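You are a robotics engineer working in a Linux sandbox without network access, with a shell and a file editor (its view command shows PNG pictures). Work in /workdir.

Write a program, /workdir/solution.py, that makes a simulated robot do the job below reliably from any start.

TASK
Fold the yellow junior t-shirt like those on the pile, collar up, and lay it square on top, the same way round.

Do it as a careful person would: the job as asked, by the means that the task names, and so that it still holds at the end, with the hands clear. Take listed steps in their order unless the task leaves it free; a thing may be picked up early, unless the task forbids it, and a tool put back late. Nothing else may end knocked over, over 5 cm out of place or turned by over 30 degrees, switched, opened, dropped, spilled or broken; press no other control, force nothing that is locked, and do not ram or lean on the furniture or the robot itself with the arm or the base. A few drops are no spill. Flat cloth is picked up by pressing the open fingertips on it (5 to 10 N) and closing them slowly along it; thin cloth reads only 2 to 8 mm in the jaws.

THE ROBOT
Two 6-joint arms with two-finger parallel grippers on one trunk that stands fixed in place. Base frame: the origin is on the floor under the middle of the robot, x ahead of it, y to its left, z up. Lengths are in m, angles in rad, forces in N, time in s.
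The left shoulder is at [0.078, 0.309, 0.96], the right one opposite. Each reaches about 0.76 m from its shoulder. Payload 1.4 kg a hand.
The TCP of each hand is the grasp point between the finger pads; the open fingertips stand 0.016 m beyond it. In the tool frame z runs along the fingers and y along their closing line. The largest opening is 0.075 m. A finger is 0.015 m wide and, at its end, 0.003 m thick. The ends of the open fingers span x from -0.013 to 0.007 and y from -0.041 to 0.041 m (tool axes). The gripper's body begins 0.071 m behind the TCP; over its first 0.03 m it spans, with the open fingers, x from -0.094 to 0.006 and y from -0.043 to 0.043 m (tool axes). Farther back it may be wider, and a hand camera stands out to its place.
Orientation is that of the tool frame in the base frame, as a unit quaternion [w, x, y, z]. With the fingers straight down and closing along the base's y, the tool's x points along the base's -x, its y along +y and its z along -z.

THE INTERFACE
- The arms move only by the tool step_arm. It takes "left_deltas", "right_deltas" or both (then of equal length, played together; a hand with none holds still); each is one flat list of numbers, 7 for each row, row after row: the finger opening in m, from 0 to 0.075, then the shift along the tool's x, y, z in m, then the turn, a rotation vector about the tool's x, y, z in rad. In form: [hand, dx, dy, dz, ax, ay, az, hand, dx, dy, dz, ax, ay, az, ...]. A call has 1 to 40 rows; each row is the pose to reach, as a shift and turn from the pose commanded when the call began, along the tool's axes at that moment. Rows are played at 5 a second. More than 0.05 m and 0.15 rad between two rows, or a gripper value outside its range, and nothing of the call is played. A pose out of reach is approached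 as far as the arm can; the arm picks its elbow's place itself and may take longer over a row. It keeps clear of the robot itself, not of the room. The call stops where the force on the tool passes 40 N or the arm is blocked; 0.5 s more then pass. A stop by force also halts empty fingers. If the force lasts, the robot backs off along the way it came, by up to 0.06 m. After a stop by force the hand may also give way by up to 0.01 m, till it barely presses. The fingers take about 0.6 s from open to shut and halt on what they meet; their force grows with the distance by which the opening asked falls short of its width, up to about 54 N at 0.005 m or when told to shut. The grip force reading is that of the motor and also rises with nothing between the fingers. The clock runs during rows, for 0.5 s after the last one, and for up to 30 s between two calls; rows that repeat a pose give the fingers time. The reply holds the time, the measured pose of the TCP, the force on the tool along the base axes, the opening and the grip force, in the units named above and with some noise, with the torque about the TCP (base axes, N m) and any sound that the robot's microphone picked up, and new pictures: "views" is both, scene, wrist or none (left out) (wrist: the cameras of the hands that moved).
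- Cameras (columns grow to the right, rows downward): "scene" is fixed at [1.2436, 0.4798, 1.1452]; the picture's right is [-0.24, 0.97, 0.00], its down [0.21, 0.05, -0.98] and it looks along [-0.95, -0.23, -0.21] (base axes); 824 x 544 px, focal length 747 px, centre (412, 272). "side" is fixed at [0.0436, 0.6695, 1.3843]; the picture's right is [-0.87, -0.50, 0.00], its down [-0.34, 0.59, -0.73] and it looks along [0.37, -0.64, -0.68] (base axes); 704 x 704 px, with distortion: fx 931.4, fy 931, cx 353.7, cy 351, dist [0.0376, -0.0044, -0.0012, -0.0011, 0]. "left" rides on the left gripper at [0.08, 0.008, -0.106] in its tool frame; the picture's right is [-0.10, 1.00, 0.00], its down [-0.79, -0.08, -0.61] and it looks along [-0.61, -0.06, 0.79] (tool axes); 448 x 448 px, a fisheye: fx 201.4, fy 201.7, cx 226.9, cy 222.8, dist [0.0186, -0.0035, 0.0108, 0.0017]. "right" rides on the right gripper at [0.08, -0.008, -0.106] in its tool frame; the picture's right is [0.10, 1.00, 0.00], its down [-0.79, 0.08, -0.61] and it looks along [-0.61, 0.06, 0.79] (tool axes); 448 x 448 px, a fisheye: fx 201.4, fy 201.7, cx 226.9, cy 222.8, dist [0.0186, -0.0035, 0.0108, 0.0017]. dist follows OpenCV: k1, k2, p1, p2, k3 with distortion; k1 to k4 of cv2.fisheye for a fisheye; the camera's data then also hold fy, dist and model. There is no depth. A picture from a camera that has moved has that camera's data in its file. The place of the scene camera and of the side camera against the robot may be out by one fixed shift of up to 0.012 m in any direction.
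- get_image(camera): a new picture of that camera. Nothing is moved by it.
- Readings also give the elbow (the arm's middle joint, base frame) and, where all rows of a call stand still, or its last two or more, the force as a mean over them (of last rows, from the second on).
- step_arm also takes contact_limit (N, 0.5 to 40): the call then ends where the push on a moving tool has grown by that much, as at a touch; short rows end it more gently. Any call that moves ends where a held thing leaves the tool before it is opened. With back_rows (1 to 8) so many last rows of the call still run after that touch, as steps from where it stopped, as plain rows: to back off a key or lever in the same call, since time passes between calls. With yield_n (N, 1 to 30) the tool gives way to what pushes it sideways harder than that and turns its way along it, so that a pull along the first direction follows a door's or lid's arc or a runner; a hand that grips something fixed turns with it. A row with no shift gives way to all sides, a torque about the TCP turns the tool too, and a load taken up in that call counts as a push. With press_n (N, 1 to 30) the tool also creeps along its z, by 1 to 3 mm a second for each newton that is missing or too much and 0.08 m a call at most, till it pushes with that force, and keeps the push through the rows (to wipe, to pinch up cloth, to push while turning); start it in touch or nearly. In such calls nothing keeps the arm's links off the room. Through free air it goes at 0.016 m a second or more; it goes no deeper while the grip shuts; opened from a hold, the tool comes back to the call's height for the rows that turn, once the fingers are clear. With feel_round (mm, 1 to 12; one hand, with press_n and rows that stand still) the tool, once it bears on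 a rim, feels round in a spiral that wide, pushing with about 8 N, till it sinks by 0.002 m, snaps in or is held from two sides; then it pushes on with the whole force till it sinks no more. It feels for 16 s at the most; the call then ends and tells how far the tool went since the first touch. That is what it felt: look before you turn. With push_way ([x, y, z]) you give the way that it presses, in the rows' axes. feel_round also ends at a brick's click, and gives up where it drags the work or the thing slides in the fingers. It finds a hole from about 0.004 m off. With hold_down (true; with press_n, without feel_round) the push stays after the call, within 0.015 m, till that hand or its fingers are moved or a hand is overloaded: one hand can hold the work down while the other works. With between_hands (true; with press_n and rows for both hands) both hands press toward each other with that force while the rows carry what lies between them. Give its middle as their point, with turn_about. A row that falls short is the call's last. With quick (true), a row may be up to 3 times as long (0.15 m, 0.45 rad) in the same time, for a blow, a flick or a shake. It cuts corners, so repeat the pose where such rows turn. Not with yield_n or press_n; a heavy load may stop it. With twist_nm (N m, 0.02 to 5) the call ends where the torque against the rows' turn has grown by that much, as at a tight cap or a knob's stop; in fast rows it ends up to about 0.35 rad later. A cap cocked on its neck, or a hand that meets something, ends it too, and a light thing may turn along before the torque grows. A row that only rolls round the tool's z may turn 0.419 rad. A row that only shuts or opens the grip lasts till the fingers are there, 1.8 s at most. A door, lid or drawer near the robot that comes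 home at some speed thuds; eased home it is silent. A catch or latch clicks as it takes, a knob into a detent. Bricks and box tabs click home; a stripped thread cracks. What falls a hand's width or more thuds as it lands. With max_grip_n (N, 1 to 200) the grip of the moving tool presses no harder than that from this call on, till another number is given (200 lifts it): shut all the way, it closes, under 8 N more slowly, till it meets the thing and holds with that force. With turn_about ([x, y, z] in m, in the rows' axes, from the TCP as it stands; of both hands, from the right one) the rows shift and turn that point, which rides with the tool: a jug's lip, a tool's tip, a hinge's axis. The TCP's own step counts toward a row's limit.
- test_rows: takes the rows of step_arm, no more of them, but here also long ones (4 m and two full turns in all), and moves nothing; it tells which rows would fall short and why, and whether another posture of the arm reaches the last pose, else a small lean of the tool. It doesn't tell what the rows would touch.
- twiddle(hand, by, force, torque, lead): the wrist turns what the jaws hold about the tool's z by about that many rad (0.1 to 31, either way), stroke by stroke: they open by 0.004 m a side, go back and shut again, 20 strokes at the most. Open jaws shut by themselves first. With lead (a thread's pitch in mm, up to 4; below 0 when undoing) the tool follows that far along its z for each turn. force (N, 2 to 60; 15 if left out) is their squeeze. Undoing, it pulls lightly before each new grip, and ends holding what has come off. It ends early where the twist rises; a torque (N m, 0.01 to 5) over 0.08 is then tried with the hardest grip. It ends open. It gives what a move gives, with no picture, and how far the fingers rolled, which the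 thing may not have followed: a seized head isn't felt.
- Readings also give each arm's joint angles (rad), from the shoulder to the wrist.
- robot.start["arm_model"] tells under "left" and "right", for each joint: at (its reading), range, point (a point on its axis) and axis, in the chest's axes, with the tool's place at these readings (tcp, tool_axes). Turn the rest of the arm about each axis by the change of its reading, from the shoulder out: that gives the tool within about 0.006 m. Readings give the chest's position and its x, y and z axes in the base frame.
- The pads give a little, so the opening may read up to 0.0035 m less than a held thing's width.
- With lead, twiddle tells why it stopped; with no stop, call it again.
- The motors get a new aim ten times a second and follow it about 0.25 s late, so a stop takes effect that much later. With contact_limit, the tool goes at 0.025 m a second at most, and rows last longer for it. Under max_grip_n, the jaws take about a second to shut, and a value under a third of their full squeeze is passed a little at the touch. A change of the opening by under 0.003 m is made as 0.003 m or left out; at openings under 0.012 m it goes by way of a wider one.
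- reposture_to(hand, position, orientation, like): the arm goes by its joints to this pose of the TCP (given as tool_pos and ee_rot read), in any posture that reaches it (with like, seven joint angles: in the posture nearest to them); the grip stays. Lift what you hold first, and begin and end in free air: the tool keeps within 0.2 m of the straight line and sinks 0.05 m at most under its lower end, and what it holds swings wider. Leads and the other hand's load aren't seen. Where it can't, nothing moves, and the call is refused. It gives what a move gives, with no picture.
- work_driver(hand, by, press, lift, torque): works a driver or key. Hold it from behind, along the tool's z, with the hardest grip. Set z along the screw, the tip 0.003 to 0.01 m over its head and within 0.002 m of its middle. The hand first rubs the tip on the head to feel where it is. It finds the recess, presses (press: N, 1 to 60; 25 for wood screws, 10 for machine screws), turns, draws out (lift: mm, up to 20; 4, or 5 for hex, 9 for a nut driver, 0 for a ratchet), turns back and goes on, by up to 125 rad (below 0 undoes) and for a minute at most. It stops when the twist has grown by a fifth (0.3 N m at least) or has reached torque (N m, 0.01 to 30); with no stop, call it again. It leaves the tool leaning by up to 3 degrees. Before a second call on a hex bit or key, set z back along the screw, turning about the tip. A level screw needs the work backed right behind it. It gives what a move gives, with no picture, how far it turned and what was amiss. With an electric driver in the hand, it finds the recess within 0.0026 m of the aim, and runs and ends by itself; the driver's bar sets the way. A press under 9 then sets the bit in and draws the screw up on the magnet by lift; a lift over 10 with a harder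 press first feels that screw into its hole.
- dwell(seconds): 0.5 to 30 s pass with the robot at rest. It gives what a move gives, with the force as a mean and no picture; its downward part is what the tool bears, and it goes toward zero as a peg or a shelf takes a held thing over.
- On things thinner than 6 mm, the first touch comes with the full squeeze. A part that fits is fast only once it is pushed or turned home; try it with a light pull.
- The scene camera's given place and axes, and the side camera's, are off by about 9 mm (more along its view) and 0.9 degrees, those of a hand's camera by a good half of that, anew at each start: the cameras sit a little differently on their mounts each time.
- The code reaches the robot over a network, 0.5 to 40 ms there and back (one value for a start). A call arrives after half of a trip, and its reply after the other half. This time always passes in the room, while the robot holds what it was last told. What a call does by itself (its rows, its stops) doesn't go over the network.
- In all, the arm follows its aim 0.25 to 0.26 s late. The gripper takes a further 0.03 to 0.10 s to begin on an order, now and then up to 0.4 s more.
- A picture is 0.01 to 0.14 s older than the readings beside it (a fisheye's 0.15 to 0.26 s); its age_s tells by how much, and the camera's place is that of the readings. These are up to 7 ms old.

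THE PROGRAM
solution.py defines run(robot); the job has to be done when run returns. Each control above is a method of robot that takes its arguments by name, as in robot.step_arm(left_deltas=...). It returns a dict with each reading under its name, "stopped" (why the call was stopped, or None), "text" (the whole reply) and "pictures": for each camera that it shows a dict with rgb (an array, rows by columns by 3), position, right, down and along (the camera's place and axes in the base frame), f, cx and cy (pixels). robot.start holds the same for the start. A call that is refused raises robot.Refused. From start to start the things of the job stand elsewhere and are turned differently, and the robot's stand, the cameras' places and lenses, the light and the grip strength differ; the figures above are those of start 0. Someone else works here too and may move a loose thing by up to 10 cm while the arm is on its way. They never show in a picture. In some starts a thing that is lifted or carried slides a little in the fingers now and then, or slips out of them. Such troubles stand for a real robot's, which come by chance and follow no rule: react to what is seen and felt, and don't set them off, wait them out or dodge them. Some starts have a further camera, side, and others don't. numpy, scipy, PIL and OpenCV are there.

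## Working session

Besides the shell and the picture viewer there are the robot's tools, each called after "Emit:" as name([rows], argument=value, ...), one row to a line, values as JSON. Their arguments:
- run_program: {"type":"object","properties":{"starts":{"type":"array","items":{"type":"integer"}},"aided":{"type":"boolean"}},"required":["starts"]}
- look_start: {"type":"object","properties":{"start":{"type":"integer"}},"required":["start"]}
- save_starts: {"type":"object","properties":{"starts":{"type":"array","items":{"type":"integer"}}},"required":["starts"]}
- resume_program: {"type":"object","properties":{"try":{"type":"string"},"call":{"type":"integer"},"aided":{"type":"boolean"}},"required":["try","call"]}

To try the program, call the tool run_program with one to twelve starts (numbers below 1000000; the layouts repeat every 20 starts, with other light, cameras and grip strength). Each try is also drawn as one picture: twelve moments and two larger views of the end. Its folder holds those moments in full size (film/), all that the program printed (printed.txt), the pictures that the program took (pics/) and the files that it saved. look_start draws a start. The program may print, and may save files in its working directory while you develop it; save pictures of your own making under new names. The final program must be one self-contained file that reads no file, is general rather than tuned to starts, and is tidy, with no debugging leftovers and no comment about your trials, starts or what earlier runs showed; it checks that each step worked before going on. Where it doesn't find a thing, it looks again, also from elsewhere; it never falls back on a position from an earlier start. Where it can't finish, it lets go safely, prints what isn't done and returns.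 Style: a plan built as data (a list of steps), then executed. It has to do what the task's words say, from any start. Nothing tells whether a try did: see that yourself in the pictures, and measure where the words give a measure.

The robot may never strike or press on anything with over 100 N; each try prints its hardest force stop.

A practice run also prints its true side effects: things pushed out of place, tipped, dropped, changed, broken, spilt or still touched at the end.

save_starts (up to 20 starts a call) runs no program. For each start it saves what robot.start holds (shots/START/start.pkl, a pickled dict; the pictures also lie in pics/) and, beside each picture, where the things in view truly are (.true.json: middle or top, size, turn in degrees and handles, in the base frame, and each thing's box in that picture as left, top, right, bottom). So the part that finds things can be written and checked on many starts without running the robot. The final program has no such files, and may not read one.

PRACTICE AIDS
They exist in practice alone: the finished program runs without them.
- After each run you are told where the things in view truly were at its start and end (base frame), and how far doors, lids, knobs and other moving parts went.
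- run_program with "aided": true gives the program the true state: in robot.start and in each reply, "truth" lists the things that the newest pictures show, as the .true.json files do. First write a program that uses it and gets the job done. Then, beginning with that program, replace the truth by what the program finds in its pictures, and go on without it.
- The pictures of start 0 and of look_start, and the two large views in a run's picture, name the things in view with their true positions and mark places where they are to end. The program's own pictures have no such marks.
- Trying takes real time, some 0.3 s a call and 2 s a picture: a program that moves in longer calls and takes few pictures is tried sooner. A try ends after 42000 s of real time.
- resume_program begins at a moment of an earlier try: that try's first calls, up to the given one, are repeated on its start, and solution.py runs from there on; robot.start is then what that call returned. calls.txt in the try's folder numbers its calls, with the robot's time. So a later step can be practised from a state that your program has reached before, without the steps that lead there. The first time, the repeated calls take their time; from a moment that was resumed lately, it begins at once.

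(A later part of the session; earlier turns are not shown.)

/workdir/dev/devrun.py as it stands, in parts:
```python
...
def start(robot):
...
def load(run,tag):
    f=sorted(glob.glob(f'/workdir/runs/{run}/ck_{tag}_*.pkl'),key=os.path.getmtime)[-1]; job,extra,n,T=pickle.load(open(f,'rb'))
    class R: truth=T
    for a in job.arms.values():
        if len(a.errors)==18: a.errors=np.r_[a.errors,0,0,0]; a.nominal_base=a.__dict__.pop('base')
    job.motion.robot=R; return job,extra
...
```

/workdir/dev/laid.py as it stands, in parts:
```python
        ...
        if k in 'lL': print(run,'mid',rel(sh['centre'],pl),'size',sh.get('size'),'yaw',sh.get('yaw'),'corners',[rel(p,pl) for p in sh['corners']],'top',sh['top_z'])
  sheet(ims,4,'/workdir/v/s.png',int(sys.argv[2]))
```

View /workdir/v/a.png

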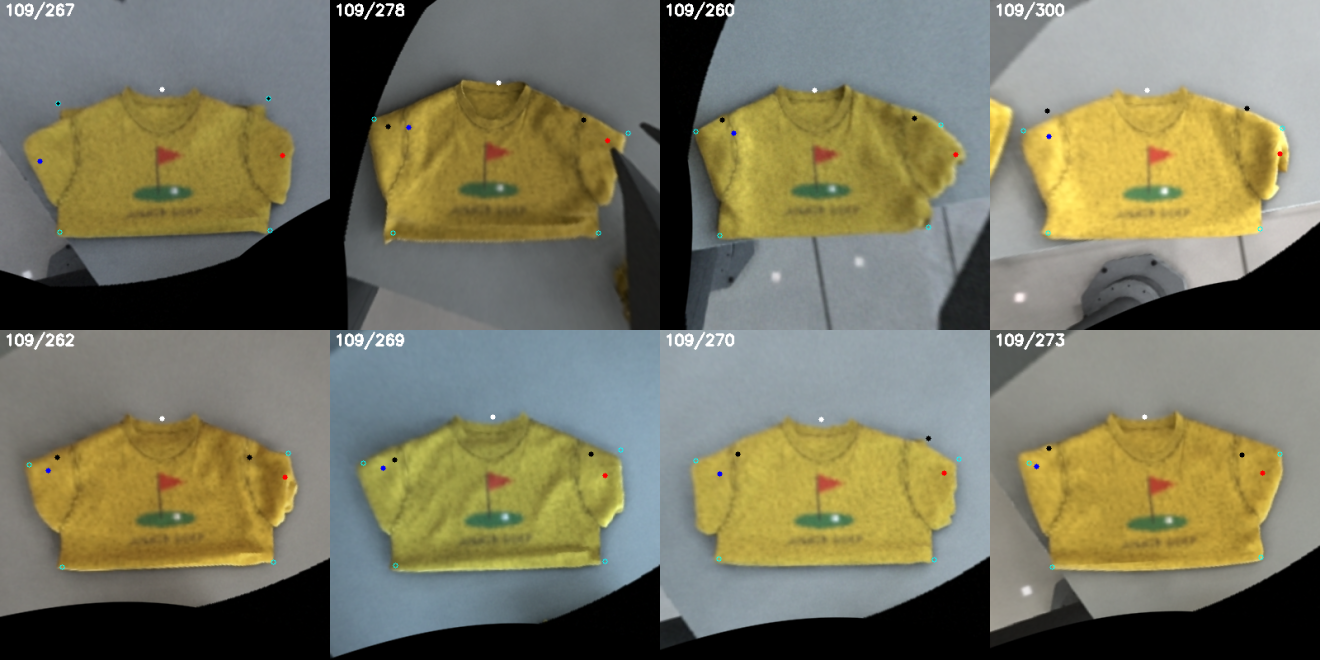

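View /workdir/v/s.png

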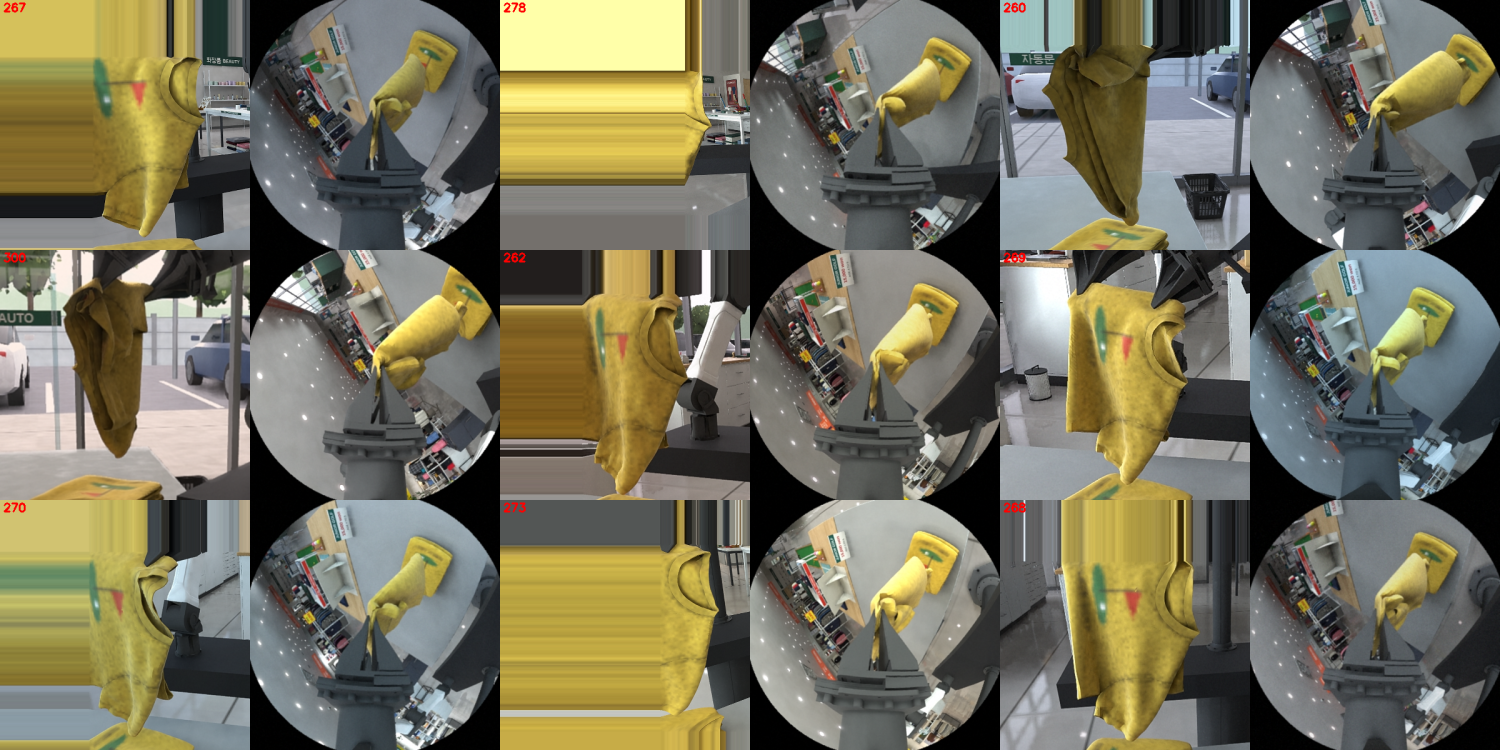

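```bash
cd /workdir/dev; rm -f ../v/s.png; sed -i 's/sheet(ims,4,/sheet(ims,int(os.environ.get("C",4)),/' laid.py; C=8 python3 laid.py l 230 95 96 107 | sed 's/size.*corners//' | cut -c1-150; grep -n "ON_PILE = " -A4 src_097/f_site.py src_107/f_site.py | cut -c1-170; python3 - <<'EOF'
import pickle,glob
f=glob.glob('/workdir/shots/*/start.pkl')[0]; s=pickle.load(open(f,'rb'))
print(str(s['arm_model']['left'])[:900])
EOF
```

```text
095_start103 mid [2, 5, 12]  [[108, 96, 7], [-104, 93, 18], [-104, -59, 10], [109, -88, 7]] top 0.833
095_start104 mid [0, 0, 12]  [[97, 105, 13], [-91, 83, 18], [-105, -89, 21], [105, -99, 0]] top 0.84
095_start106 mid [3, 4, 13]  [[107, 95, 4], [-97, 91, 28], [-92, -82, 16], [101, -88, 10]] top 0.839
095_start107 mid [-3, 5, 11]  [[97, 104, 12], [-106, 92, 12], [-109, -66, 23], [112, -91, 5]] top 0.831
095_start110 mid [5, 3, 12]  [[116, -95, 12], [101, 113, 8], [-101, 91, 13], [-99, -83, 21]] top 0.836
095_start113 mid [-6, 6, 11]  [[100, 102, 13], [-102, 98, 18], [-111, -74, 16], [97, -90, 20]] top 0.831
095_start114 mid [-2, 9, 11]  [[105, 97, 3], [-110, 103, 12], [-113, -68, 9], [117, -93, 1]] top 0.828
095_start118 mid [3, 3, 13]  [[109, 96, 4], [-98, 95, 13], [-96, -75, 20], [98, -104, 9]] top 0.842
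095_start119 mid [-5, 2, 12]  [[107, 103, 7], [-107, 97, 10], [-117, -67, 24], [110, -93, 13]] top 0.831
095_start124 mid [4, 0, 13]  [[108, 97, 12], [-96, 90, 24], [-96, -83, 14], [100, -98, 7]] top 0.835
095_start126 mid [1, 6, 12]  [[104, 108, 1], [-101, 91, 19], [-90, -82, 15], [119, -89, 5]] top 0.838
096_start203 mid [7, -1, 11]  [[102, 93, 10], [-99, 89, 10], [-83, -79, 13], [115, -97, 14]] top 0.832
096_start204 mid [0, -2, 11]  [[110, 96, 9], [-100, 91, 16], [-97, -91, 15], [117, -96, 8]] top 0.834
096_start206 mid [-1, -1, 12]  [[104, 101, 2], [-97, 92, 20], [-114, -79, 23], [96, -112, 12]] top 0.836
096_start210 mid [4, 5, 13]  [[104, 82, 25], [-94, 95, 10], [-101, -58, 18], [122, -89, 1]] top 0.835
096_start214 mid [0, 5, 12]  [[116, 91, -1], [-108, 94, 17], [-112, -72, 15], [112, -88, 6]] top 0.832
096_start216 mid [1, 1, 12]  [[104, 95, 14], [-98, 92, 13], [-100, -75, 22], [109, -94, 14]] top 0.829
096_start218 mid [4, -8, 13]  [[115, 86, 11], [-98, 84, 20], [-102, -80, 17], [87, -107, 8]] top 0.845
096_start224 mid [-4, -1, 12]  [[106, 92, 15], [-100, 93, 11], [-115, -65, 22], [101, -105, 9]] top 0.834
096_start226 mid [1, 0, 13]  [[108, 99, 2], [-103, 86, 17], [-97, -81, 18], [112, -77, 3]] top 0.84
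096_start238 mid [5, -1, 12]  [[101, 102, 6], [-104, 88, 22], [-95, -82, 20], [127, -98, 5]] top 0.84
107_start240 mid [-11, -5, 10]  [[106, 101, 18], [-103, 86, 25], [-107, -118, 2], [90, -92, 15]] top 0.83
107_start241 mid [-4, -3, 11]  [[104, -100, 13], [109, 99, 11], [-102, 99, 12], [-111, -94, 18]] top 0.832
107_start243 mid [-8, -4, 11]  [[102, 91, 11], [-99, 95, 15], [-107, -97, 12], [95, -92, 9]] top 0.83
107_start244 mid [-10, -8, 12]  [[106, 93, 5], [-112, 90, 37], [-110, -93, 9], [95, -108, 9]] top 0.84
107_start246 mid [-6, -9, 11]  [[104, 94, 14], [-97, 89, 26], [-112, -117, 13], [101, -111, 7]] top 0.842
107_start247 mid [-8, -6, 11]  [[104, 101, 11], [-104, 94, 19], [-109, -102, 6], [109, -93, 17]] top 0.834
107_start253 mid [-13, -5, 11]  [[97, 95, 5], [-114, 90, 9], [-117, -92, 16], [83, -102, 20]] top 0.831
107_start254 mid [-6, -2, 11]  [[99, 106, 12], [-116, 79, 18], [-107, -79, 17], [102, -101, 19]] top 0.831
107_start256 mid [1, -2, 12]  [[107, 101, 19], [-104, 88, 13], [-98, -94, 24], [109, -97, 16]] top 0.838
107_start258 mid [-9, -5, 11]  [[100, 105, 14], [-111, 87, 12], [-114, -105, 23], [102, -105, 7]] top 0.834
107_start259 mid [-5, -2, 11]  [[101, 110, 19], [-104, 87, 27], [-100, -111, 23], [96, -103, 7]] top 0.839
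107_start280 mid [-8, -5, 10]  [[95, 100, 10], [-97, 101, 10], [-116, -109, 4], [81, -109, 3]] top 0.829
src_097/f_site.py:15:ON_PILE = Laying(0.157, (28, 22), PILE_TOP, [
src_097/f_site.py-16-    (-0.05, 0.345, 45, 0.005), (-0.05, (0.29, 0.26), 45, 0.01), ((-0.01, -0.02), (0.25, 0.218), 50, 0.015),
src_097/f_site.py-17-    ((0.06, 0.07), (0.205, 0.192), 50, 0.015), ((0.114, 0.162), (0.162, 0.172), 50, 0.015),
src_097/f_site.py-18-    ((0.082, 0.105), 0.135, 50, 0.01), (0.03, 0.1, 52), (-0.03, 0.07, 55), ((-0.064, -0.067), 0.035, 55)], None, None)
src_097/f_site.py-19-
--
src_107/f_site.py:16:ON_PILE = Laying(0.157, (28, 22), PILE_TOP, [
src_107/f_site.py-17-    (-0.05, 0.345, 45, 0.005), (-0.05, (0.275, 0.265), 45, 0.005), (-0.01, (0.225, 0.218), 50, 0.005),
src_107/f_site.py-18-    ((0.073, 0.083), (0.195, 0.192), 50, 0.005), ((0.137, 0.184), (0.166, 0.172), 50, 0.005),
src_107/f_site.py-19-    ((0.098, 0.122), 0.135, 50, 0.003), ((0.038, 0.044), 0.1, 52), (-0.025, 0.07, 55), (-0.066, 0.035, 55)])
src_107/f_site.py-20-
{'at': [0.81943, 0.39567, 0.0, 1.33814, 1.39661, 1.5783, 0.81489], 'range': [[-2.58309, 3.01942], [-1.53589, 2.05949], [0.0, 0.0], [0.03491, 3.05433], [-1.53589, 1.53589], [0.03491, 3.10669], [-2.05949, 2.05949]], 'point': [[0.06, 0.3, -0.0409], [0.0736, 0.2854, 0.0], [0.0736, 0.2854, 0.0], [0.1431, 0.211, 0.2436], [0.3148, 0.0272, 0.2631], [0.3423, -0.0022, 0.1895], [0.3158, 0.0265, 0.1538]], 'axis': [[0.0, 0.0, -1.0], [0.7307, 0.6827, 0.0], [0.0, 0.0, 0.0], [0.7307, 0.6827, 0.0], [0.7307, 0.6827, 0.0], [0.6826, -0.7307, 0.0113], [-0.0131, 0.0031, 0.9999]], 'slides': [False, False, False, False, False, False, False], 'tcp': [0.2736, 0.0263, 0.0222], 'tool_axes': [[-0.9999, 0.0044, -0.0132], [0.0045, 1.0, -0.0031], [0.0131, -0.0031, -0.9999]]}
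```

View /workdir/v/s.png

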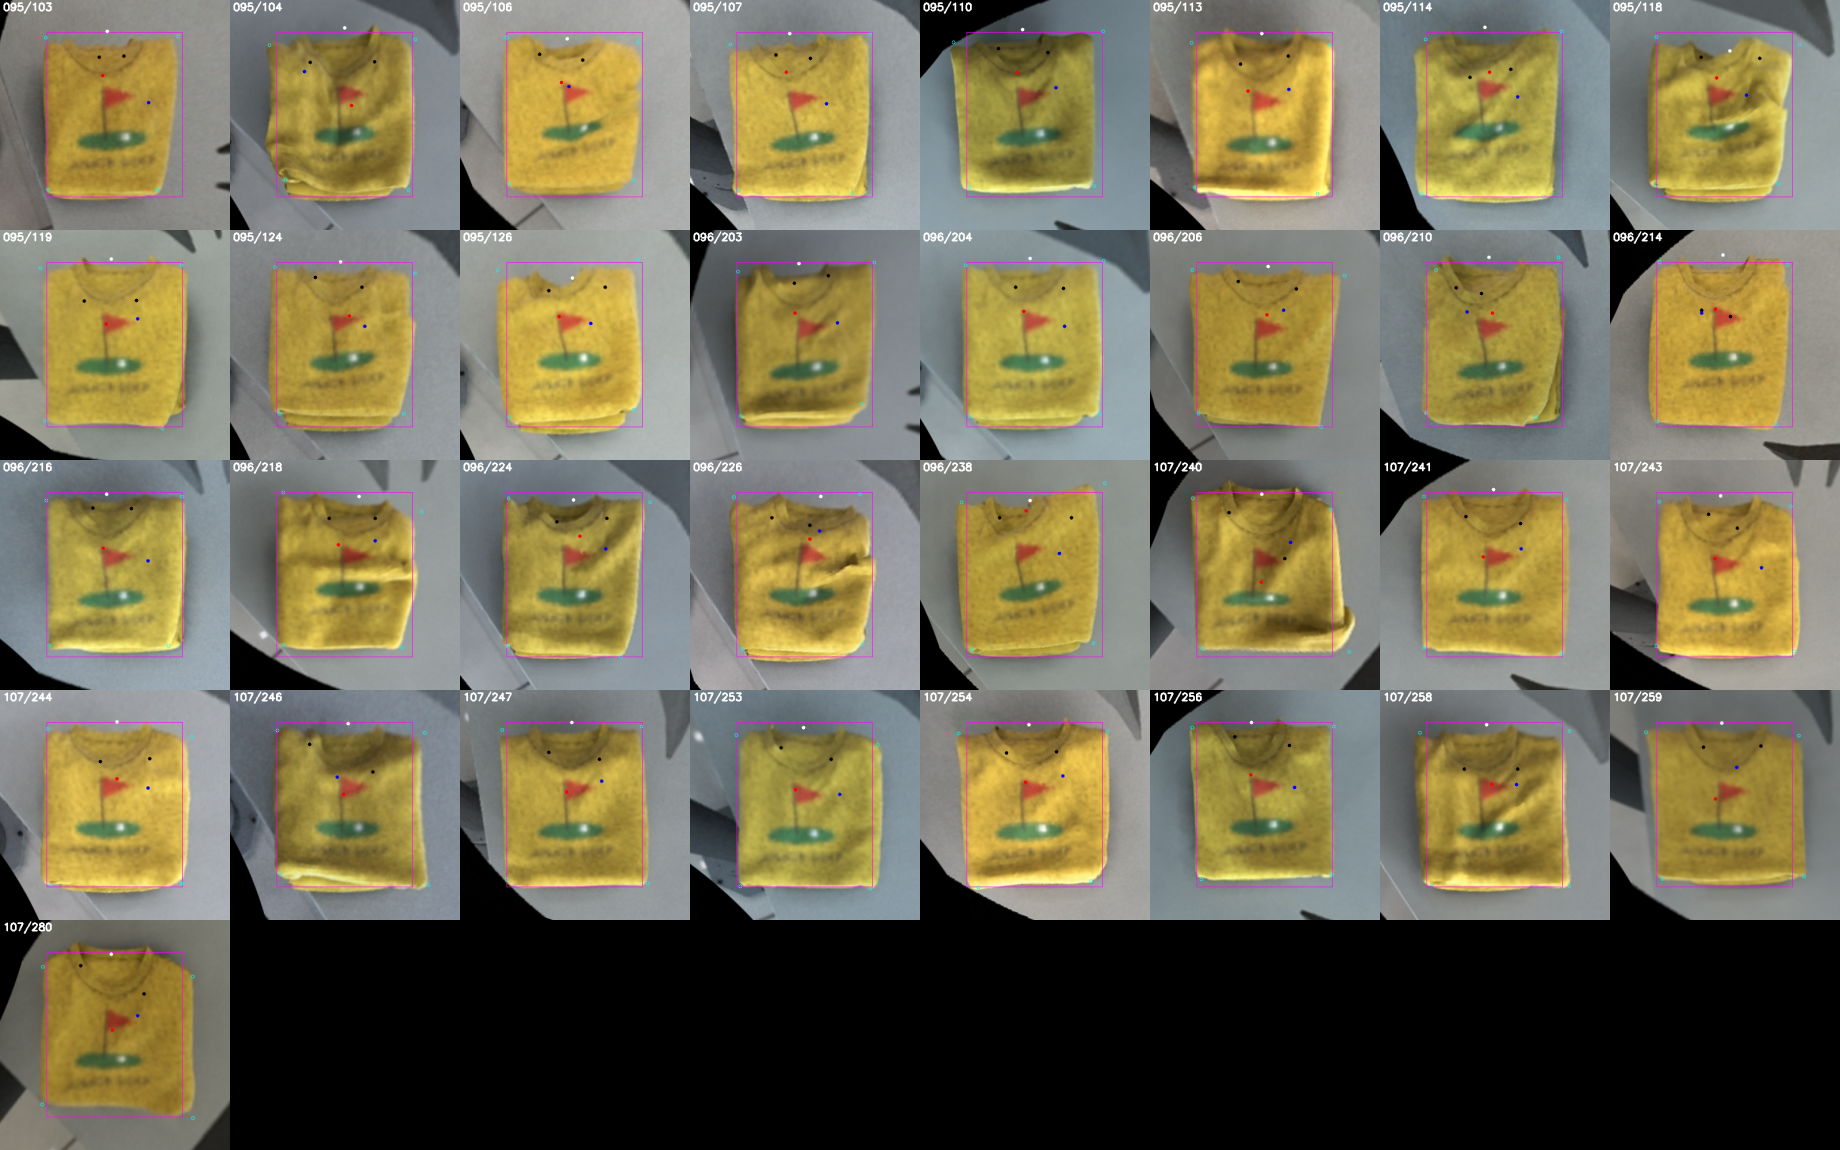

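```bash
cd /workdir; ls; wc -l src/*.py; cat src/f_site.py
```

```text
dev
pics
runs
shots
solution.py
src
start0
v
  103 src/a_head.py
  450 src/b_arm.py
  247 src/c_view.py
  231 src/d_find.py
  181 src/e_push.py
  136 src/f_site.py
  392 src/g_job.py
   49 src/h_plan.py
 1789 total
# ---------------------------------------------------------------- where the shirt is laid

# A way of laying down what hangs from both hands, which stand abreast, from a place on that level. The room that it
# takes is given as half widths at distances ahead; the cloth needs the table from so far ahead, and is next taken so far ahead.
Laying = namedtuple("Laying", "width lean level path distances half_widths borne grip", defaults=[None] * 4)
# A stop on its path. Distance ahead, height and the fingers' forward tilt are for both hands, or for the left and the right.
Stop = namedtuple("Stop", "ahead height tilt aside", defaults=(0, 0))

BY_SLEEVES = Laying(0.42, 10, TABLE, [(-0.04, 0.44), (-0.08, 0.34), (0.19, 0.07), (0.23, 0.035)],
                    (0, 0.3), (0.2, 0.2), -0.02, 0.02)
BY_HEM = Laying(0.31, 10, TABLE, [(0.25, 0.47), (0.4, 0.44), (0.38, 0.38), (0.03, 0.05), (0, 0.02)],
                (0, 0.4), (0.22, 0.22), 0.08, 0.19)
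IN_HALF = Laying(0.28, 10, TABLE, [(0.12, 0.3), (0.175, 0.26), (0.145, 0.205), (0.1, 0.168), (0, 0.135, 10),
                                   (-0.085, 0.045, 20), (-0.11, 0.02, 22)], (-0.155, 0.05, 0.14), (0.18, 0.22, 0.11))
BY_SIDE = Laying(0.16, (28, 23), TABLE, [(-0.09, 0.05), (-0.02, 0.2), (0.02, 0.39)])
ON_PILE = Laying(0.169, (28, 22), PILE_TOP, [
    (-0.05, 0.345, 45, 0.005), (-0.05, (0.275, 0.265), 45, 0.005), ((-0.012, -0.015), (0.225, 0.218), 50, 0.005),
    ((0.066, 0.077), (0.195, 0.192), 50, 0.005), ((0.124, 0.173), (0.166, 0.172), 50, 0.005),
    ((0.089, 0.114), 0.135, 50, 0.003), ((0.034, 0.038), 0.1, 52), (-0.026, 0.07, 55), ((-0.063, -0.067), 0.035, 55)])


def waypoints(laying, place):
    path = []
    for stop in (Stop(*entry) for entry in laying.path):
        path.append({})
        for hand, ahead, height, tilt in zip(HANDS, *(np.broadcast_to(value, 2) for value in stop[:3])):
            middle = at(place.middle, laying.level) + turn(2, place.heading) @ [ahead, stop.aside, height]
            path[-1][hand] = abreast(middle, place.heading, laying.width, rad(laying.lean), rad(tilt))[hand]
    return path


def crosswise(place):
    """The same place, facing the shirt's right side."""
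    return Place(place.middle, place.heading - np.pi / 2)


def side_grip(place):
    """The hands on the left fold line of the shirt folded in half."""
    return abreast(at(place.middle + FOLD_LINE * unit(place.heading + np.pi / 2), TABLE), place.heading - np.pi / 2,
                   0.152, rad([28, 26]))


def strain(motion, path, grip=None):
    """How hard it is for the arms to go along a path and to pinch with given poses."""
    costs = np.array([motion.choose(poses)[1] for poses in path])
    total = 0.04 * costs.sum() + np.maximum(0, costs - 3.2).sum() + costs[-1]
    if grip:
        joints, cost = motion.choose(grip, level=12)
        twists = [motion.arms[hand].pose(q).frame[:, 1] @ grip[hand].frame[:, 0] for hand, q in joints.items()]
        total += 2 * cost + 30 * np.square(twists).sum()
    return total


def places(xs, ys, headings):
    x, y, heading = combinations(xs, ys, rad(headings))
    return Place(np.column_stack([x, y, 0 * x]), heading)


def overlap(laying, site, pile, margin=0.02):
    """How far the room that a laying takes at a site reaches into the pile's; either may be many places."""
    ahead, aside, _ = np.moveaxis((pile_points(pile) - site.middle[..., None, :]) @ turn(2, site.heading), -1, 0)
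    inside = np.min([ahead - laying.distances[0], laying.distances[-1] - ahead,
                     np.interp(ahead, laying.distances, laying.half_widths) - abs(aside)], 0)
    return np.maximum(0, inside.max(-1) + margin)


def clear_of(pile, laying, site):
    """The site, moved ahead as far as the pile's true place calls for."""
    sites = Place(site.middle + np.outer(np.arange(0, 0.061, 0.01), unit(site.heading)), np.full(7, site.heading))
    return select(sites, overlap(laying, sites, pile).argmin())


def cheapest(choices, costs, further):
    """The choice whose cost, with its further cost, is the least, and that sum."""
    total, best = np.inf, 0
    for i in np.argsort(costs):
        if costs[i] < total:
            total, best = min((total, best), (costs[i] + further(select(choices, i)), i))
    return select(choices, best), total


def spreading_site(motion, table, piles, laying):
    """Where the shirt's near end is best laid, and the cost of that."""
    sites = places(np.arange(0.28, 0.56, 0.03), np.arange(-0.2, 0.33, 0.04), np.arange(-15, 61, 15))
    costs = 30 * np.maximum(0, -table.depth(rectangle(sites, laying.borne, laying.grip + 0.15, 0.19)).min(1))
    costs += sum(40 * overlap(laying, sites, pile) for pile in piles)
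    costs += 3 * abs(sites.middle[:, 0] + laying.grip - 0.36) + 4 * (sites.middle[:, 1] - 0.08) ** 2 + 0.6 * sites.heading ** 2

    def effort(site):
        path = waypoints(laying, site)
        return strain(motion, [path[1], path[-1]],
                      abreast(at(site.middle + laying.grip * unit(site.heading), TABLE), site.heading, 0.28, rad(10)))

    return cheapest(sites, costs, effort)


def folding_sites(motion, table, way_out, way_back):
    """Places for the shirt folded in half and for the pile beside it, where both arms work best."""
    halves = places(np.arange(0.385, 0.59, 0.025), np.arange(-0.08, 0.26, 0.02), [35, 45, 55, 65, 75])
    overhang = np.maximum(0, -table.depth(rectangle(halves, -0.1, 0.2, 0.14)).min(1))
    unborne = np.maximum(0, -table.depth(rectangle(halves, -0.115, 0, FOLD_LINE)[:, 2]))  # where the right hand pinches
    half_costs = 30 * overhang + 300 * unborne + 7 * (halves.heading - rad(52)) ** 2
    for i in np.nonzero(overhang < 0.04)[0]:
        site = select(halves, i)
        half_costs[i] += strain(motion, [waypoints(IN_HALF, site)[k] for k in (1, -1)], side_grip(site))
    half_costs[overhang >= 0.04] = np.inf
    piles = places(np.arange(0.37, 0.62, 0.03), np.arange(-0.36, 0.37, 0.02), [50, 60, 70, 80, 90, 100])
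    pile_costs = (way_out.or_dragged(piles) + way_back.remaining(piles)) / 2 + 3 * (piles.middle[:, 1] > 0)
    pile_costs[table.depth(piles.middle) < 0.09] = np.inf
    pile_costs += [(half_costs + 80 * overlap(IN_HALF, halves, pile)).min() for pile in map(Place._make, zip(*piles))]

    def effort(pile):
        middle, heading = crosswise(pile)
        path = waypoints(ON_PILE, Place(middle + turn(2, heading) @ [0.006, -0.016, 0], heading))  # with reach to spare
        return sum(motion.choose(path[k], straight=True)[1] for k in (0, 4, -1))

    pile, _ = cheapest(piles, pile_costs, effort)
    return select(halves, (half_costs + 80 * overlap(IN_HALF, halves, pile)).argmin()), pile


def waiting_site(motion, table, way_out, half_site, pile_site):
    """Where the pile has to wait while the shirt is spread; None if it leaves room enough where it is."""
    def cramped(pile):
        return spreading_site(motion, table, [pile], BY_SLEEVES)[1] + spreading_site(motion, table, [pile, pile_site], BY_HEM)[1] > 5

    if not cramped(way_out.goal):
        return None
    if not cramped(pile_site):
        return pile_site
    piles = places(np.arange(0.36, 0.7, 0.02), np.arange(-0.66, 0.67, 0.02), np.arange(-30, 181, 15))
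    overshot = piles._replace(middle=piles.middle + 0.02 * unit(bearing(piles.middle)))
    costs = way_out.or_dragged(piles) + Pusher(motion.arms, table, pile_site, Pusher.BARE).remaining(overshot)
    costs += 40 * overlap(IN_HALF, half_site, piles)
    for laying in (BY_SLEEVES, BY_HEM):
        costs += 40 * overlap(laying, spreading_site(motion, table, [], laying)[0], piles, 0.05)
    return select(piles, costs.argmin())
```

```bash
cd /workdir; cat src/g_job.py
```

```text
# ---------------------------------------------------------------- the job

# Where the right hand looks round at first (the left mirrors it): fingertip, yaw, tilt, way of the tilt.
SURVEY = [((0.42, -0.14, 0.97), 0, 0, 0), ((0.50, -0.26, 0.98), 95, 15, 0), ((0.56, -0.24, 1.08), 15, 50, 15),
          ((0.60, -0.20, 0.95), -60, 35, 10), ((0.33, -0.20, 0.93), 50, 20, 100), ((0.42, -0.36, 0.97), -105, 0, 0),
          ((0.42, -0.42, 0.99), -15, 20, -105)]


# How cloth is pinched (lean of the fingers, their opening) and drawn taut (step in width, pull on the hands).
Hold = namedtuple("Hold", "lean jaws stride tension")
SLEEVES, HEM, SIDES = Hold(36, 0.05, 0.05, 0.028), Hold(10, 0.035, 0.03, 0.02), Hold(10, 0.032, 0.02, 0.018)
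ANY_CLOTH, FOUR_LAYERS = 0.0009, 0.005  # the least that the shut jaws read
ONE_EDGE = 0.0055  # and the most
STEEP, REACH = 0.62, 0.68  # how far from an arm's base its fingers still point steeply down, and still pinch cloth
PRESS = 8.0  # the fingertips' force when they drag the pile
HEAP = 0.05  # a shirt that covers less area than this lies in a heap


def grips(left, right, hold):
    """The hands' poses to pinch the cloth at two spots."""
    return abreast(at((left + right) / 2, TABLE), bearing(left - right) - np.pi / 2, length(left - right), rad(hold.lean))


class Job:
    log = hook = staticmethod(lambda *a: None)  # DEV

    def __init__(self, robot):
        self.motion = Motion(robot)
        self.arms = self.motion.arms
        self.lenses = {hand: Lens(robot.start["pictures"][hand], self.arms[hand].pose(self.motion.reading(hand)))
                       for hand in HANDS}
        self.calibration = Calibration(self.arms)
        self.table = self.shirt = None  # outlines
        self.middle, self.heading = None, 0.0  # where the loose shirt lies
        self.pile = self.home = None  # where the pile is, and where it belongs
        self.half_site = self.pile_site = None  # where the shirt is folded in half, and where it is laid on the pile
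        self.waiting_site = None  # where the pile stands till then, if it is in the way
        self.way_back = None  # plans the pushes that take the pile home
        self.top_print = None  # once the shirt is on the pile: the pile's place as seen from the shirt's
        self.failures = 0  # how often the present step has failed

    # ---- looking

    def photograph(self, joints, hands=None):
        """Go to these joints and take a picture with each of the hands."""
        self.motion.jaws.update(dict.fromkeys(joints, Lens.JAWS))
        self.motion.glide(joints, hold=2, views="wrist")
        readings = {hand: self.motion.reading(hand) for hand in HANDS}
        views = [View(hand, self.lenses[hand], self.motion.reply["pictures"][hand]["rgb"], readings, self.arms)
                 for hand in hands or joints]
        self.calibration.place(views)
        for view in views:
            self.calibration.add(view)
        return views

    def look(self, points, spots):
        """Look at points from above a spot for each hand; a hand with none keeps out of the way."""
        options = {hand: self.lenses[hand].vantages(self.arms[hand], points, spot) for hand, spot in spots.items()}
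        return self.photograph(self.motion.pick({**self.motion.parking(), **options})[0], spots)

    def nearer_hand(self, point):
        return min(HANDS, key=lambda hand: length(point - self.arms[hand].base))

    def tie(self, sights, z):
        for part in (1, 2):
            self.calibration.tie([sight.view for sight in sights], [sight[part] for sight in sights], z)
        self.calibration.fit()

    def look_everywhere(self):
        views = []
        for tip, yaw, tilt, toward in SURVEY:
            poses = {hand: Pose(np.array(tip) * [1, side, 1] + 0.03 * self.failures * UP,
                                downward(rad(side * yaw + 10 * self.failures), rad(tilt), rad(side * toward)))
                     for hand, side in zip(HANDS, (-1, 1))}
            views += self.photograph(self.motion.choose(poses)[0])
        self.calibration.fit()
        return views

    def survey(self):
        """Look all round: find the arms' errors, the pile, the table and the loose shirt."""
        views = self.look_everywhere()
        sights = agreeing(prints(views, PRINT_LEVEL, (0.4, 0), 1.0), PRINT_LEVEL)
        if not sights:
            raise Setback("the pile is not in sight")
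        self.tie(sights, PRINT_LEVEL)
        self.pile = place_of(sights, PRINT_LEVEL)
        self.table = find_table(views, self.pile.middle)
        self.shirt = Shape(views, Plot(self.pile.middle, 0.7, 0.004), self.table, self.pile)
        self.middle = self.shirt.middle
        self.find_pile(both=True)
        self.choose_sites()

    def choose_sites(self):
        self.way_back = Pusher(self.arms, self.table, self.pile, Pusher.LADEN)
        way_out = Pusher(self.arms, self.table, self.pile, Pusher.BARE, outward=True)
        self.half_site, self.pile_site = folding_sites(self.motion, self.table, way_out, self.way_back)
        self.waiting_site = waiting_site(self.motion, self.table, way_out, self.half_site, self.pile_site)
        self.log('   sites', self.half_site, self.pile_site, self.waiting_site)

    def look_round(self, reach):
        """Look at the loose shirt from four sides."""
        points = at(self.middle, TABLE) + np.vstack([reach * unit(np.arange(8) * np.pi / 4), np.zeros(3)])
        self.calibration.forget_shirts()
        views = []
        for way in rad([45, 135]):
            views += self.look(points, {"left": self.middle + 0.14 * unit(way), "right": self.middle - 0.14 * unit(way)})
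        self.calibration.fit()
        return views

    def find_shirt(self, reach, z=None):
        """Find the loose shirt's outline; if its print shows on the level z, give the place that it tells."""
        views = self.look_round(reach)
        sights = agreeing(prints(views, z, self.middle, 0.18), z) if z else []
        sights = [sight for sight in sights if length(at(sight.view.ground(sight.flag, z), 0) - self.pile.middle) > 0.12]
        if sights:
            self.tie(sights, z)
        try:
            self.shirt = Shape(views, Plot(self.middle, 0.4, 0.002), self.table, self.pile)
        except Setback:
            self.middle = Shape(self.look_everywhere(), Plot(self.middle, 0.8, 0.004), self.table, self.pile).middle
            raise
        self.middle = self.shirt.middle
        return self.shirt.squared(place_of(sights, z)) if sights else None

    # ---- the shirt

    def take(self, spots, jaws, least=ANY_CLOTH, most=np.inf):
        """Pinch the cloth at a spot for each hand; gives the poses taken."""
        spots, cost = self.motion.levelled(spots, Outline(pile_points(self.pile)))
        self.log('   take cost %.2f' % cost)
        if cost > 6:
            raise Setback("the hands cannot reach the shirt")
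        self.motion.pinch(spots, jaws)
        self.log('   took', [self.motion.opening(hand) for hand in HANDS])
        if min(self.motion.opening(hand) for hand in spots) < least:
            raise Setback("a hand got too little cloth")
        if max(self.motion.opening(hand) for hand in spots) > most:
            raise Setback("a hand got too much cloth")
        return spots

    def carry(self, path, **options):
        """Move the cloth that the hands hold."""
        try:
            self.motion.carry(path, **options)
        except Setback as setback:
            raise Crumpled(setback) from setback
        if min(self.motion.opening(hand) for hand in path[0]) < ANY_CLOTH:
            raise Crumpled("the cloth slipped out of a hand")

    def drawn_near(self, left, right):
        """Two spots on the cloth; one that its own hand cannot reach, the other hand first draws nearer and outward."""
        spots = dict(zip(HANDS, (left, right)))
        for hand, (tip, frame) in grips(left, right, SLEEVES).items():
            base, helper = at(self.arms[hand].base, 0), other(hand)
            if length(spots[hand] - base) > REACH:
                outward = unit(bearing(spots[hand] - spots[helper]))
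                spots[hand] = base + STEEP * unit(bearing(spots[hand] + 0.12 * outward - base))
                frame = self.take({helper: Pose(tip, frame)}, SLEEVES.jaws)[helper].frame
                self.carry([{helper: Pose(point, frame)} for point in (tip + 0.025 * UP, at(spots[hand], TABLE + 0.015))])
                self.motion.let_go([helper])
                self.hook('drawn')
        return spots.values()

    def hang_and_lay(self, left, right, hold, laying, site):
        """Pinch the cloth at two spots, lift it, draw it taut by feel, and lay it down."""
        width = length(left - right)
        spots = self.take(grips(left, right, hold), hold.jaws, most=ONE_EDGE + 0.001 * self.failures)
        path = [{hand: Pose(tip + height * UP, frame) for hand, (tip, frame) in spots.items()} for height in (0.02, 0.14)]
        while width < 0.56:
            self.carry(path + waypoints(laying._replace(width=width), site)[:1])
            excess = self.motion.tension() - hold.tension
            self.log('   width %.3f tension %.3f' % (width, excess + hold.tension))
            if excess > -0.008:
                width -= np.clip(excess / 0.6, -0.02, 0.04)
                break
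            path, width = [], width + hold.stride
        self.hook('hang')
        self.carry(waypoints(laying._replace(width=width), site))
        self.motion.let_go(HANDS)
        self.laid(laying, site)

    def laid(self, laying, site):
        self.middle, self.heading = site.middle + np.mean(laying.distances) * unit(site.heading), site.heading

    def open_site(self):
        return spreading_site(self.motion, self.table, [self.pile], BY_SLEEVES)[0]

    def open_out(self):
        """Hang the shirt up by its sleeves, and lay it down with the hem toward the robot."""
        seen = self.find_shirt(0.12) if self.shirt.area < HEAP else self.find_shirt(0.2, TABLE + 0.008)
        self.hook('heap')
        inset, cuff = (0.011, 0.005, 0.017, 0.023)[self.failures], self.shirt.cuff()
        if self.shirt.covers(Place(self.middle, self.heading), -0.13, 0.13, 0.12) > 0.995 or (seen and self.shirt.area > HEAP):
            ways = (seen.heading if seen else self.heading) + np.array([1.4, -1.4])
            spots = [self.shirt.outermost(way) - 2 * inset * unit(way) for way in ways]
        else:
            corner, along, inward = cuff or (self.shirt.farthest(self.middle), 0, 0)
            far = self.shirt.farthest(corner)
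            way = (corner - far) / length(corner - far)
            spots = corner + (0.03 * along + 0.017 * inward if cuff else -inset * way), far + inset * way
        self.hang_and_lay(*self.drawn_near(*sorted(spots, key=bearing, reverse=True)), SLEEVES, BY_SLEEVES, self.open_site())

    def spread(self):
        """Hang the shirt up by its hem, and lay it out flat with the collar away from the robot."""
        site, _ = spreading_site(self.motion, self.table, [self.pile, self.waiting_site or self.pile_site], BY_HEM)
        self.find_shirt(0.18)
        self.hook('hem')
        left, right = self.shirt.end(self.heading)
        if length(left - right) < 0.2:
            raise Crumpled("the hem does not lie open")
        across = (left - right) / length(left - right)
        inward, inset = np.cross(across, UP), 0.02 + 0.006 * self.failures
        self.hang_and_lay(left + inset * (inward - across), right + inset * (inward + across), HEM, BY_HEM, site)

    def find_print(self, reach, z):
        seen = self.find_shirt(reach, z)
        self.hook('print')
        if not seen:
            raise Crumpled("the print does not show")
        return seen

    def fold_in_half(self):
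        """Lift the shirt by the line across its middle, and lay it down with the collar half on top."""
        middle, heading = seen = self.find_print(0.2, TABLE + 0.005)
        line = crosswise(Place(middle - 0.124 * unit(heading), heading))
        edges = np.array(self.shirt.span(line, 0.02))
        self.log('   flat', seen, edges, self.shirt.covers(seen, -0.26, 0.055, 0.135), self.shirt.area)
        if self.shirt.covers(seen, -0.26, 0.055, 0.135) < 0.98 - 0.02 * self.failures or np.ptp(edges) > 0.37:
            raise Crumpled("the shirt does not lie flat")
        self.hang_and_lay(*(line.middle + edge * unit(line.heading) for edge in edges + [0.022, -0.022]),
                          SIDES, IN_HALF, clear_of(self.pile, IN_HALF, self.half_site))

    def fold_onto_pile(self):
        """Lift the shirt by one fold line, so that this side falls behind, and lay it on the pile over the other."""
        self.find_pile(both=True)
        seen = self.find_print(0.17, TABLE + 0.015)
        back, front = self.shirt.span(seen, 0.08)
        self.log('   half', seen, back, front, self.shirt.span(seen, 0.2), self.shirt.covers(seen, back + 0.012, 0.05, 0.135))
        if not 0.21 < np.ptp(self.shirt.span(seen, 0.2)) < 0.26 or self.shirt.covers(seen, back + 0.012, 0.05, 0.135) < 0.96:
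            raise Crumpled("the shirt is not folded in half")
        left = unit(seen.heading + np.pi / 2)
        aside = np.mean(self.shirt.span(Place(seen.middle + (back + 0.03) * unit(seen.heading), bearing(left)), 0.008))
        seen = seen._replace(middle=seen.middle + np.clip(0.7 * aside + 0.003, -0.008, 0.008) * left)  # both flaps alike
        edge = self.shirt.span(Place(seen.middle + FOLD_LINE * left, seen.heading), 0.02)[0]
        grip = edge + 0.085 - 0.004 * self.failures
        self.log('   edge %.3f aside %.3f' % (edge, aside))
        held = Place(seen.middle + grip * unit(seen.heading), seen.heading)
        goal = Place(self.pile.middle + (grip - (front + back) / 2 + 0.013) * unit(self.pile.heading), self.pile.heading)
        path = waypoints(ON_PILE, crosswise(goal))
        self.take(side_grip(held), 0.074, FOUR_LAYERS - 0.0004 * self.failures)
        self.carry(waypoints(BY_SIDE, crosswise(held)) + path[:1])
        self.hook('hang')
        self.carry(path[1:], speed=0.11, exact=True)
        self.motion.let_go(HANDS, 0.025)
        self.middle, self.top_print = self.pile.middle, (np.zeros(3), 0.0)

    def inspect(self):
        """Look how the folded shirt lies on the pile; gives the spots where it stands up."""
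        z, views = PILE_TOP + 0.025, self.look_round(0.15)
        sights = agreeing(prints(views, z, self.middle, 0.1), z)
        self.hook('laid')
        if not sights:
            raise Setback("the print does not show")
        seen = place_of(sights, z)
        self.top_print = (self.pile.middle - seen.middle) @ turn(2, seen.heading), wrap(self.pile.heading - seen.heading)
        self.log('   top print', self.top_print)
        return bulges(views, self.pile)

    def pat_down(self):
        """Pat the folded shirt till it lies even."""
        for _ in range(2):
            spots = self.inspect()
            self.log('   bulges', [np.round((spot - self.pile.middle) @ turn(2, self.pile.heading) * 1000)[:2] for spot in spots])
            if not spots:
                return
            for spot in spots[:5]:
                self.motion.pat(at(spot, PILE_TOP + 0.004), Outline(pile_points(self.pile)))
        self.inspect()

    def free_hands(self):
        """Lay down what the hands still hold, let go and rise. One hand alone draws the cloth out across the robot's front."""
        shut = [hand for hand in HANDS if self.motion.jaws[hand] == 0]
        holding = [hand for hand in shut if self.motion.opening(hand) >= ANY_CLOTH]
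        if any(self.motion.height(hand) > TABLE + 0.11 for hand in holding):
            site, width = self.open_site(), length(self.motion.pose("left").tip - self.motion.pose("right").tip)
            self.motion.rise(HANDS)
            if len(holding) == 1:
                way, width = site.heading + (np.pi / 2 if "left" in holding else -np.pi / 2), 0
                site = Place(site.middle + 0.1 * unit(site.heading) - 0.08 * unit(way), way)
                self.motion.glide({other(holding[0]): self.arms[other(holding[0])].parked})
            path = waypoints(BY_SLEEVES._replace(width=width), site)
            self.motion.carry([{hand: poses[hand] for hand in holding} for poses in path])
            self.laid(BY_SLEEVES, site)
        if shut:
            self.motion.let_go(shut)
        self.motion.rise(HANDS)

    # ---- the pile

    def find_pile(self, both=False):
        """Look where the pile has got to, from further sides if need be."""
        z = PRINT_LEVEL if self.top_print is None else PILE_TOP + 0.02
        middle, hand = self.pile.middle, self.nearer_hand(self.pile.middle)
        points = rectangle(self.pile, -0.09, 0.04, 0.07) + z * UP
        self.calibration.forget_shirts()
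        for aside in ([0, 0, 0], [0.1, -0.08, 0], [-0.1, -0.08, 0], [0, 0.12, 0]):
            views = self.look(points, {hand: middle + aside})
            if both:
                views += self.look(points, {other(hand): middle + aside})
            sights = agreeing(prints(views, z, middle, 0.18), z)
            if sights:
                if len(sights) > 1 and self.top_print is None:
                    self.tie(sights, z)
                seen = place_of(sights, z)
                offset, swing = self.top_print or (np.zeros(3), 0)
                self.pile = Place(seen.middle + turn(2, seen.heading) @ offset, seen.heading + swing)
                return
        raise Setback("the pile is not in sight")

    def push_pile(self, pusher):
        """Push the pile, stroke by stroke, till no stroke takes it nearer to its goal."""
        for _ in range(20):
            best = pusher.next_stroke(self.pile)
            if not best:
                break
            stroke, hand, path = best
            pusher.failed.append(contact(self.pile, stroke)[0])
            self.motion.push(hand, *path)
            pusher.failed.pop()
            self.pile = pushed(self.pile, stroke)
            self.log('   stroke', hand, stroke, self.pile)
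            self.find_pile()
            self.hook('pushed')

    def check_pile(self, goal, tolerance):
        away, askew = misplacement(self.pile, goal)
        if away > tolerance or askew > rad(25):
            raise Setback("the pile is not where it should be")

    def drag_pile(self, goal):
        """Press on the pile as near to its middle as steep fingers reach, and draw it a little way toward a point."""
        hand, top = self.nearer_hand(self.pile.middle), Outline(pile_points(self.pile))
        outward, way = self.pile.middle - at(self.arms[hand].base, 0), unit(bearing(goal - self.pile.middle))
        point = at(self.pile.middle - max(0, 1 - STEEP / length(outward)) * outward, PILE_TOP)
        distances = np.arange(0.02, 0.07, 0.005)
        distances = distances[top.depth(point + np.outer(distances, way)) > 0.022]  # fingers that slip stay on the pile
        if len(distances):
            distance = min(distances[-1], length(goal - self.pile.middle))
            spots, _ = self.motion.levelled({hand: Pose(point, downward(bearing(outward)))}, top)
            self.log('    drag', hand, distance, np.degrees(np.arccos(-spots[hand].frame[2, 2])))
            self.motion.drag(hand, spots[hand], way, distance, PRESS)
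            self.pile = self.pile._replace(middle=self.pile.middle + distance * way)
            self.find_pile()
            self.hook('pushed')

    def slide_pile(self, waiting):
        """Take the pile to where it waits, or to where the shirt is laid on it, unless it is there."""
        self.find_pile()
        if self.home is None:
            self.home = self.pile
            if misplacement(self.way_back.goal, self.home)[0] > 0.015:
                self.choose_sites()
        site = waiting and self.waiting_site or self.pile_site
        away, askew = misplacement(self.pile, site)
        if away > 0.03 or askew > rad(15):
            self.find_shirt(0.2)
            berth = (0.03, 60) if self.shirt.area < HEAP else (0.01, 10)  # a brushed heap would hide its cuff
            pusher = Pusher(self.arms, self.table, site, Pusher.BARE, Obstacle(self.shirt.outline(), *berth))
            for reluctance in (Pusher.DRAGGING, 0.2):
                goal = pusher.drag_goal(self.pile, reluctance)
                for _ in range(6):
                    if length(goal - self.pile.middle) > 0.025:
                        self.drag_pile(goal)
                self.push_pile(pusher)
            self.check_pile(site, 0.045 + 0.015 * self.failures)

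    def room_to_spread(self):
        if self.waiting_site:
            self.slide_pile(waiting=True)

    def room_to_fold(self):
        self.slide_pile(waiting=True)

    def fetch_pile(self):
        self.slide_pile(waiting=False)

    def return_pile(self):
        if self.home:
            if self.failures:
                self.find_pile()
            self.push_pile(self.way_back)
            self.check_pile(self.home, 0.04)
```

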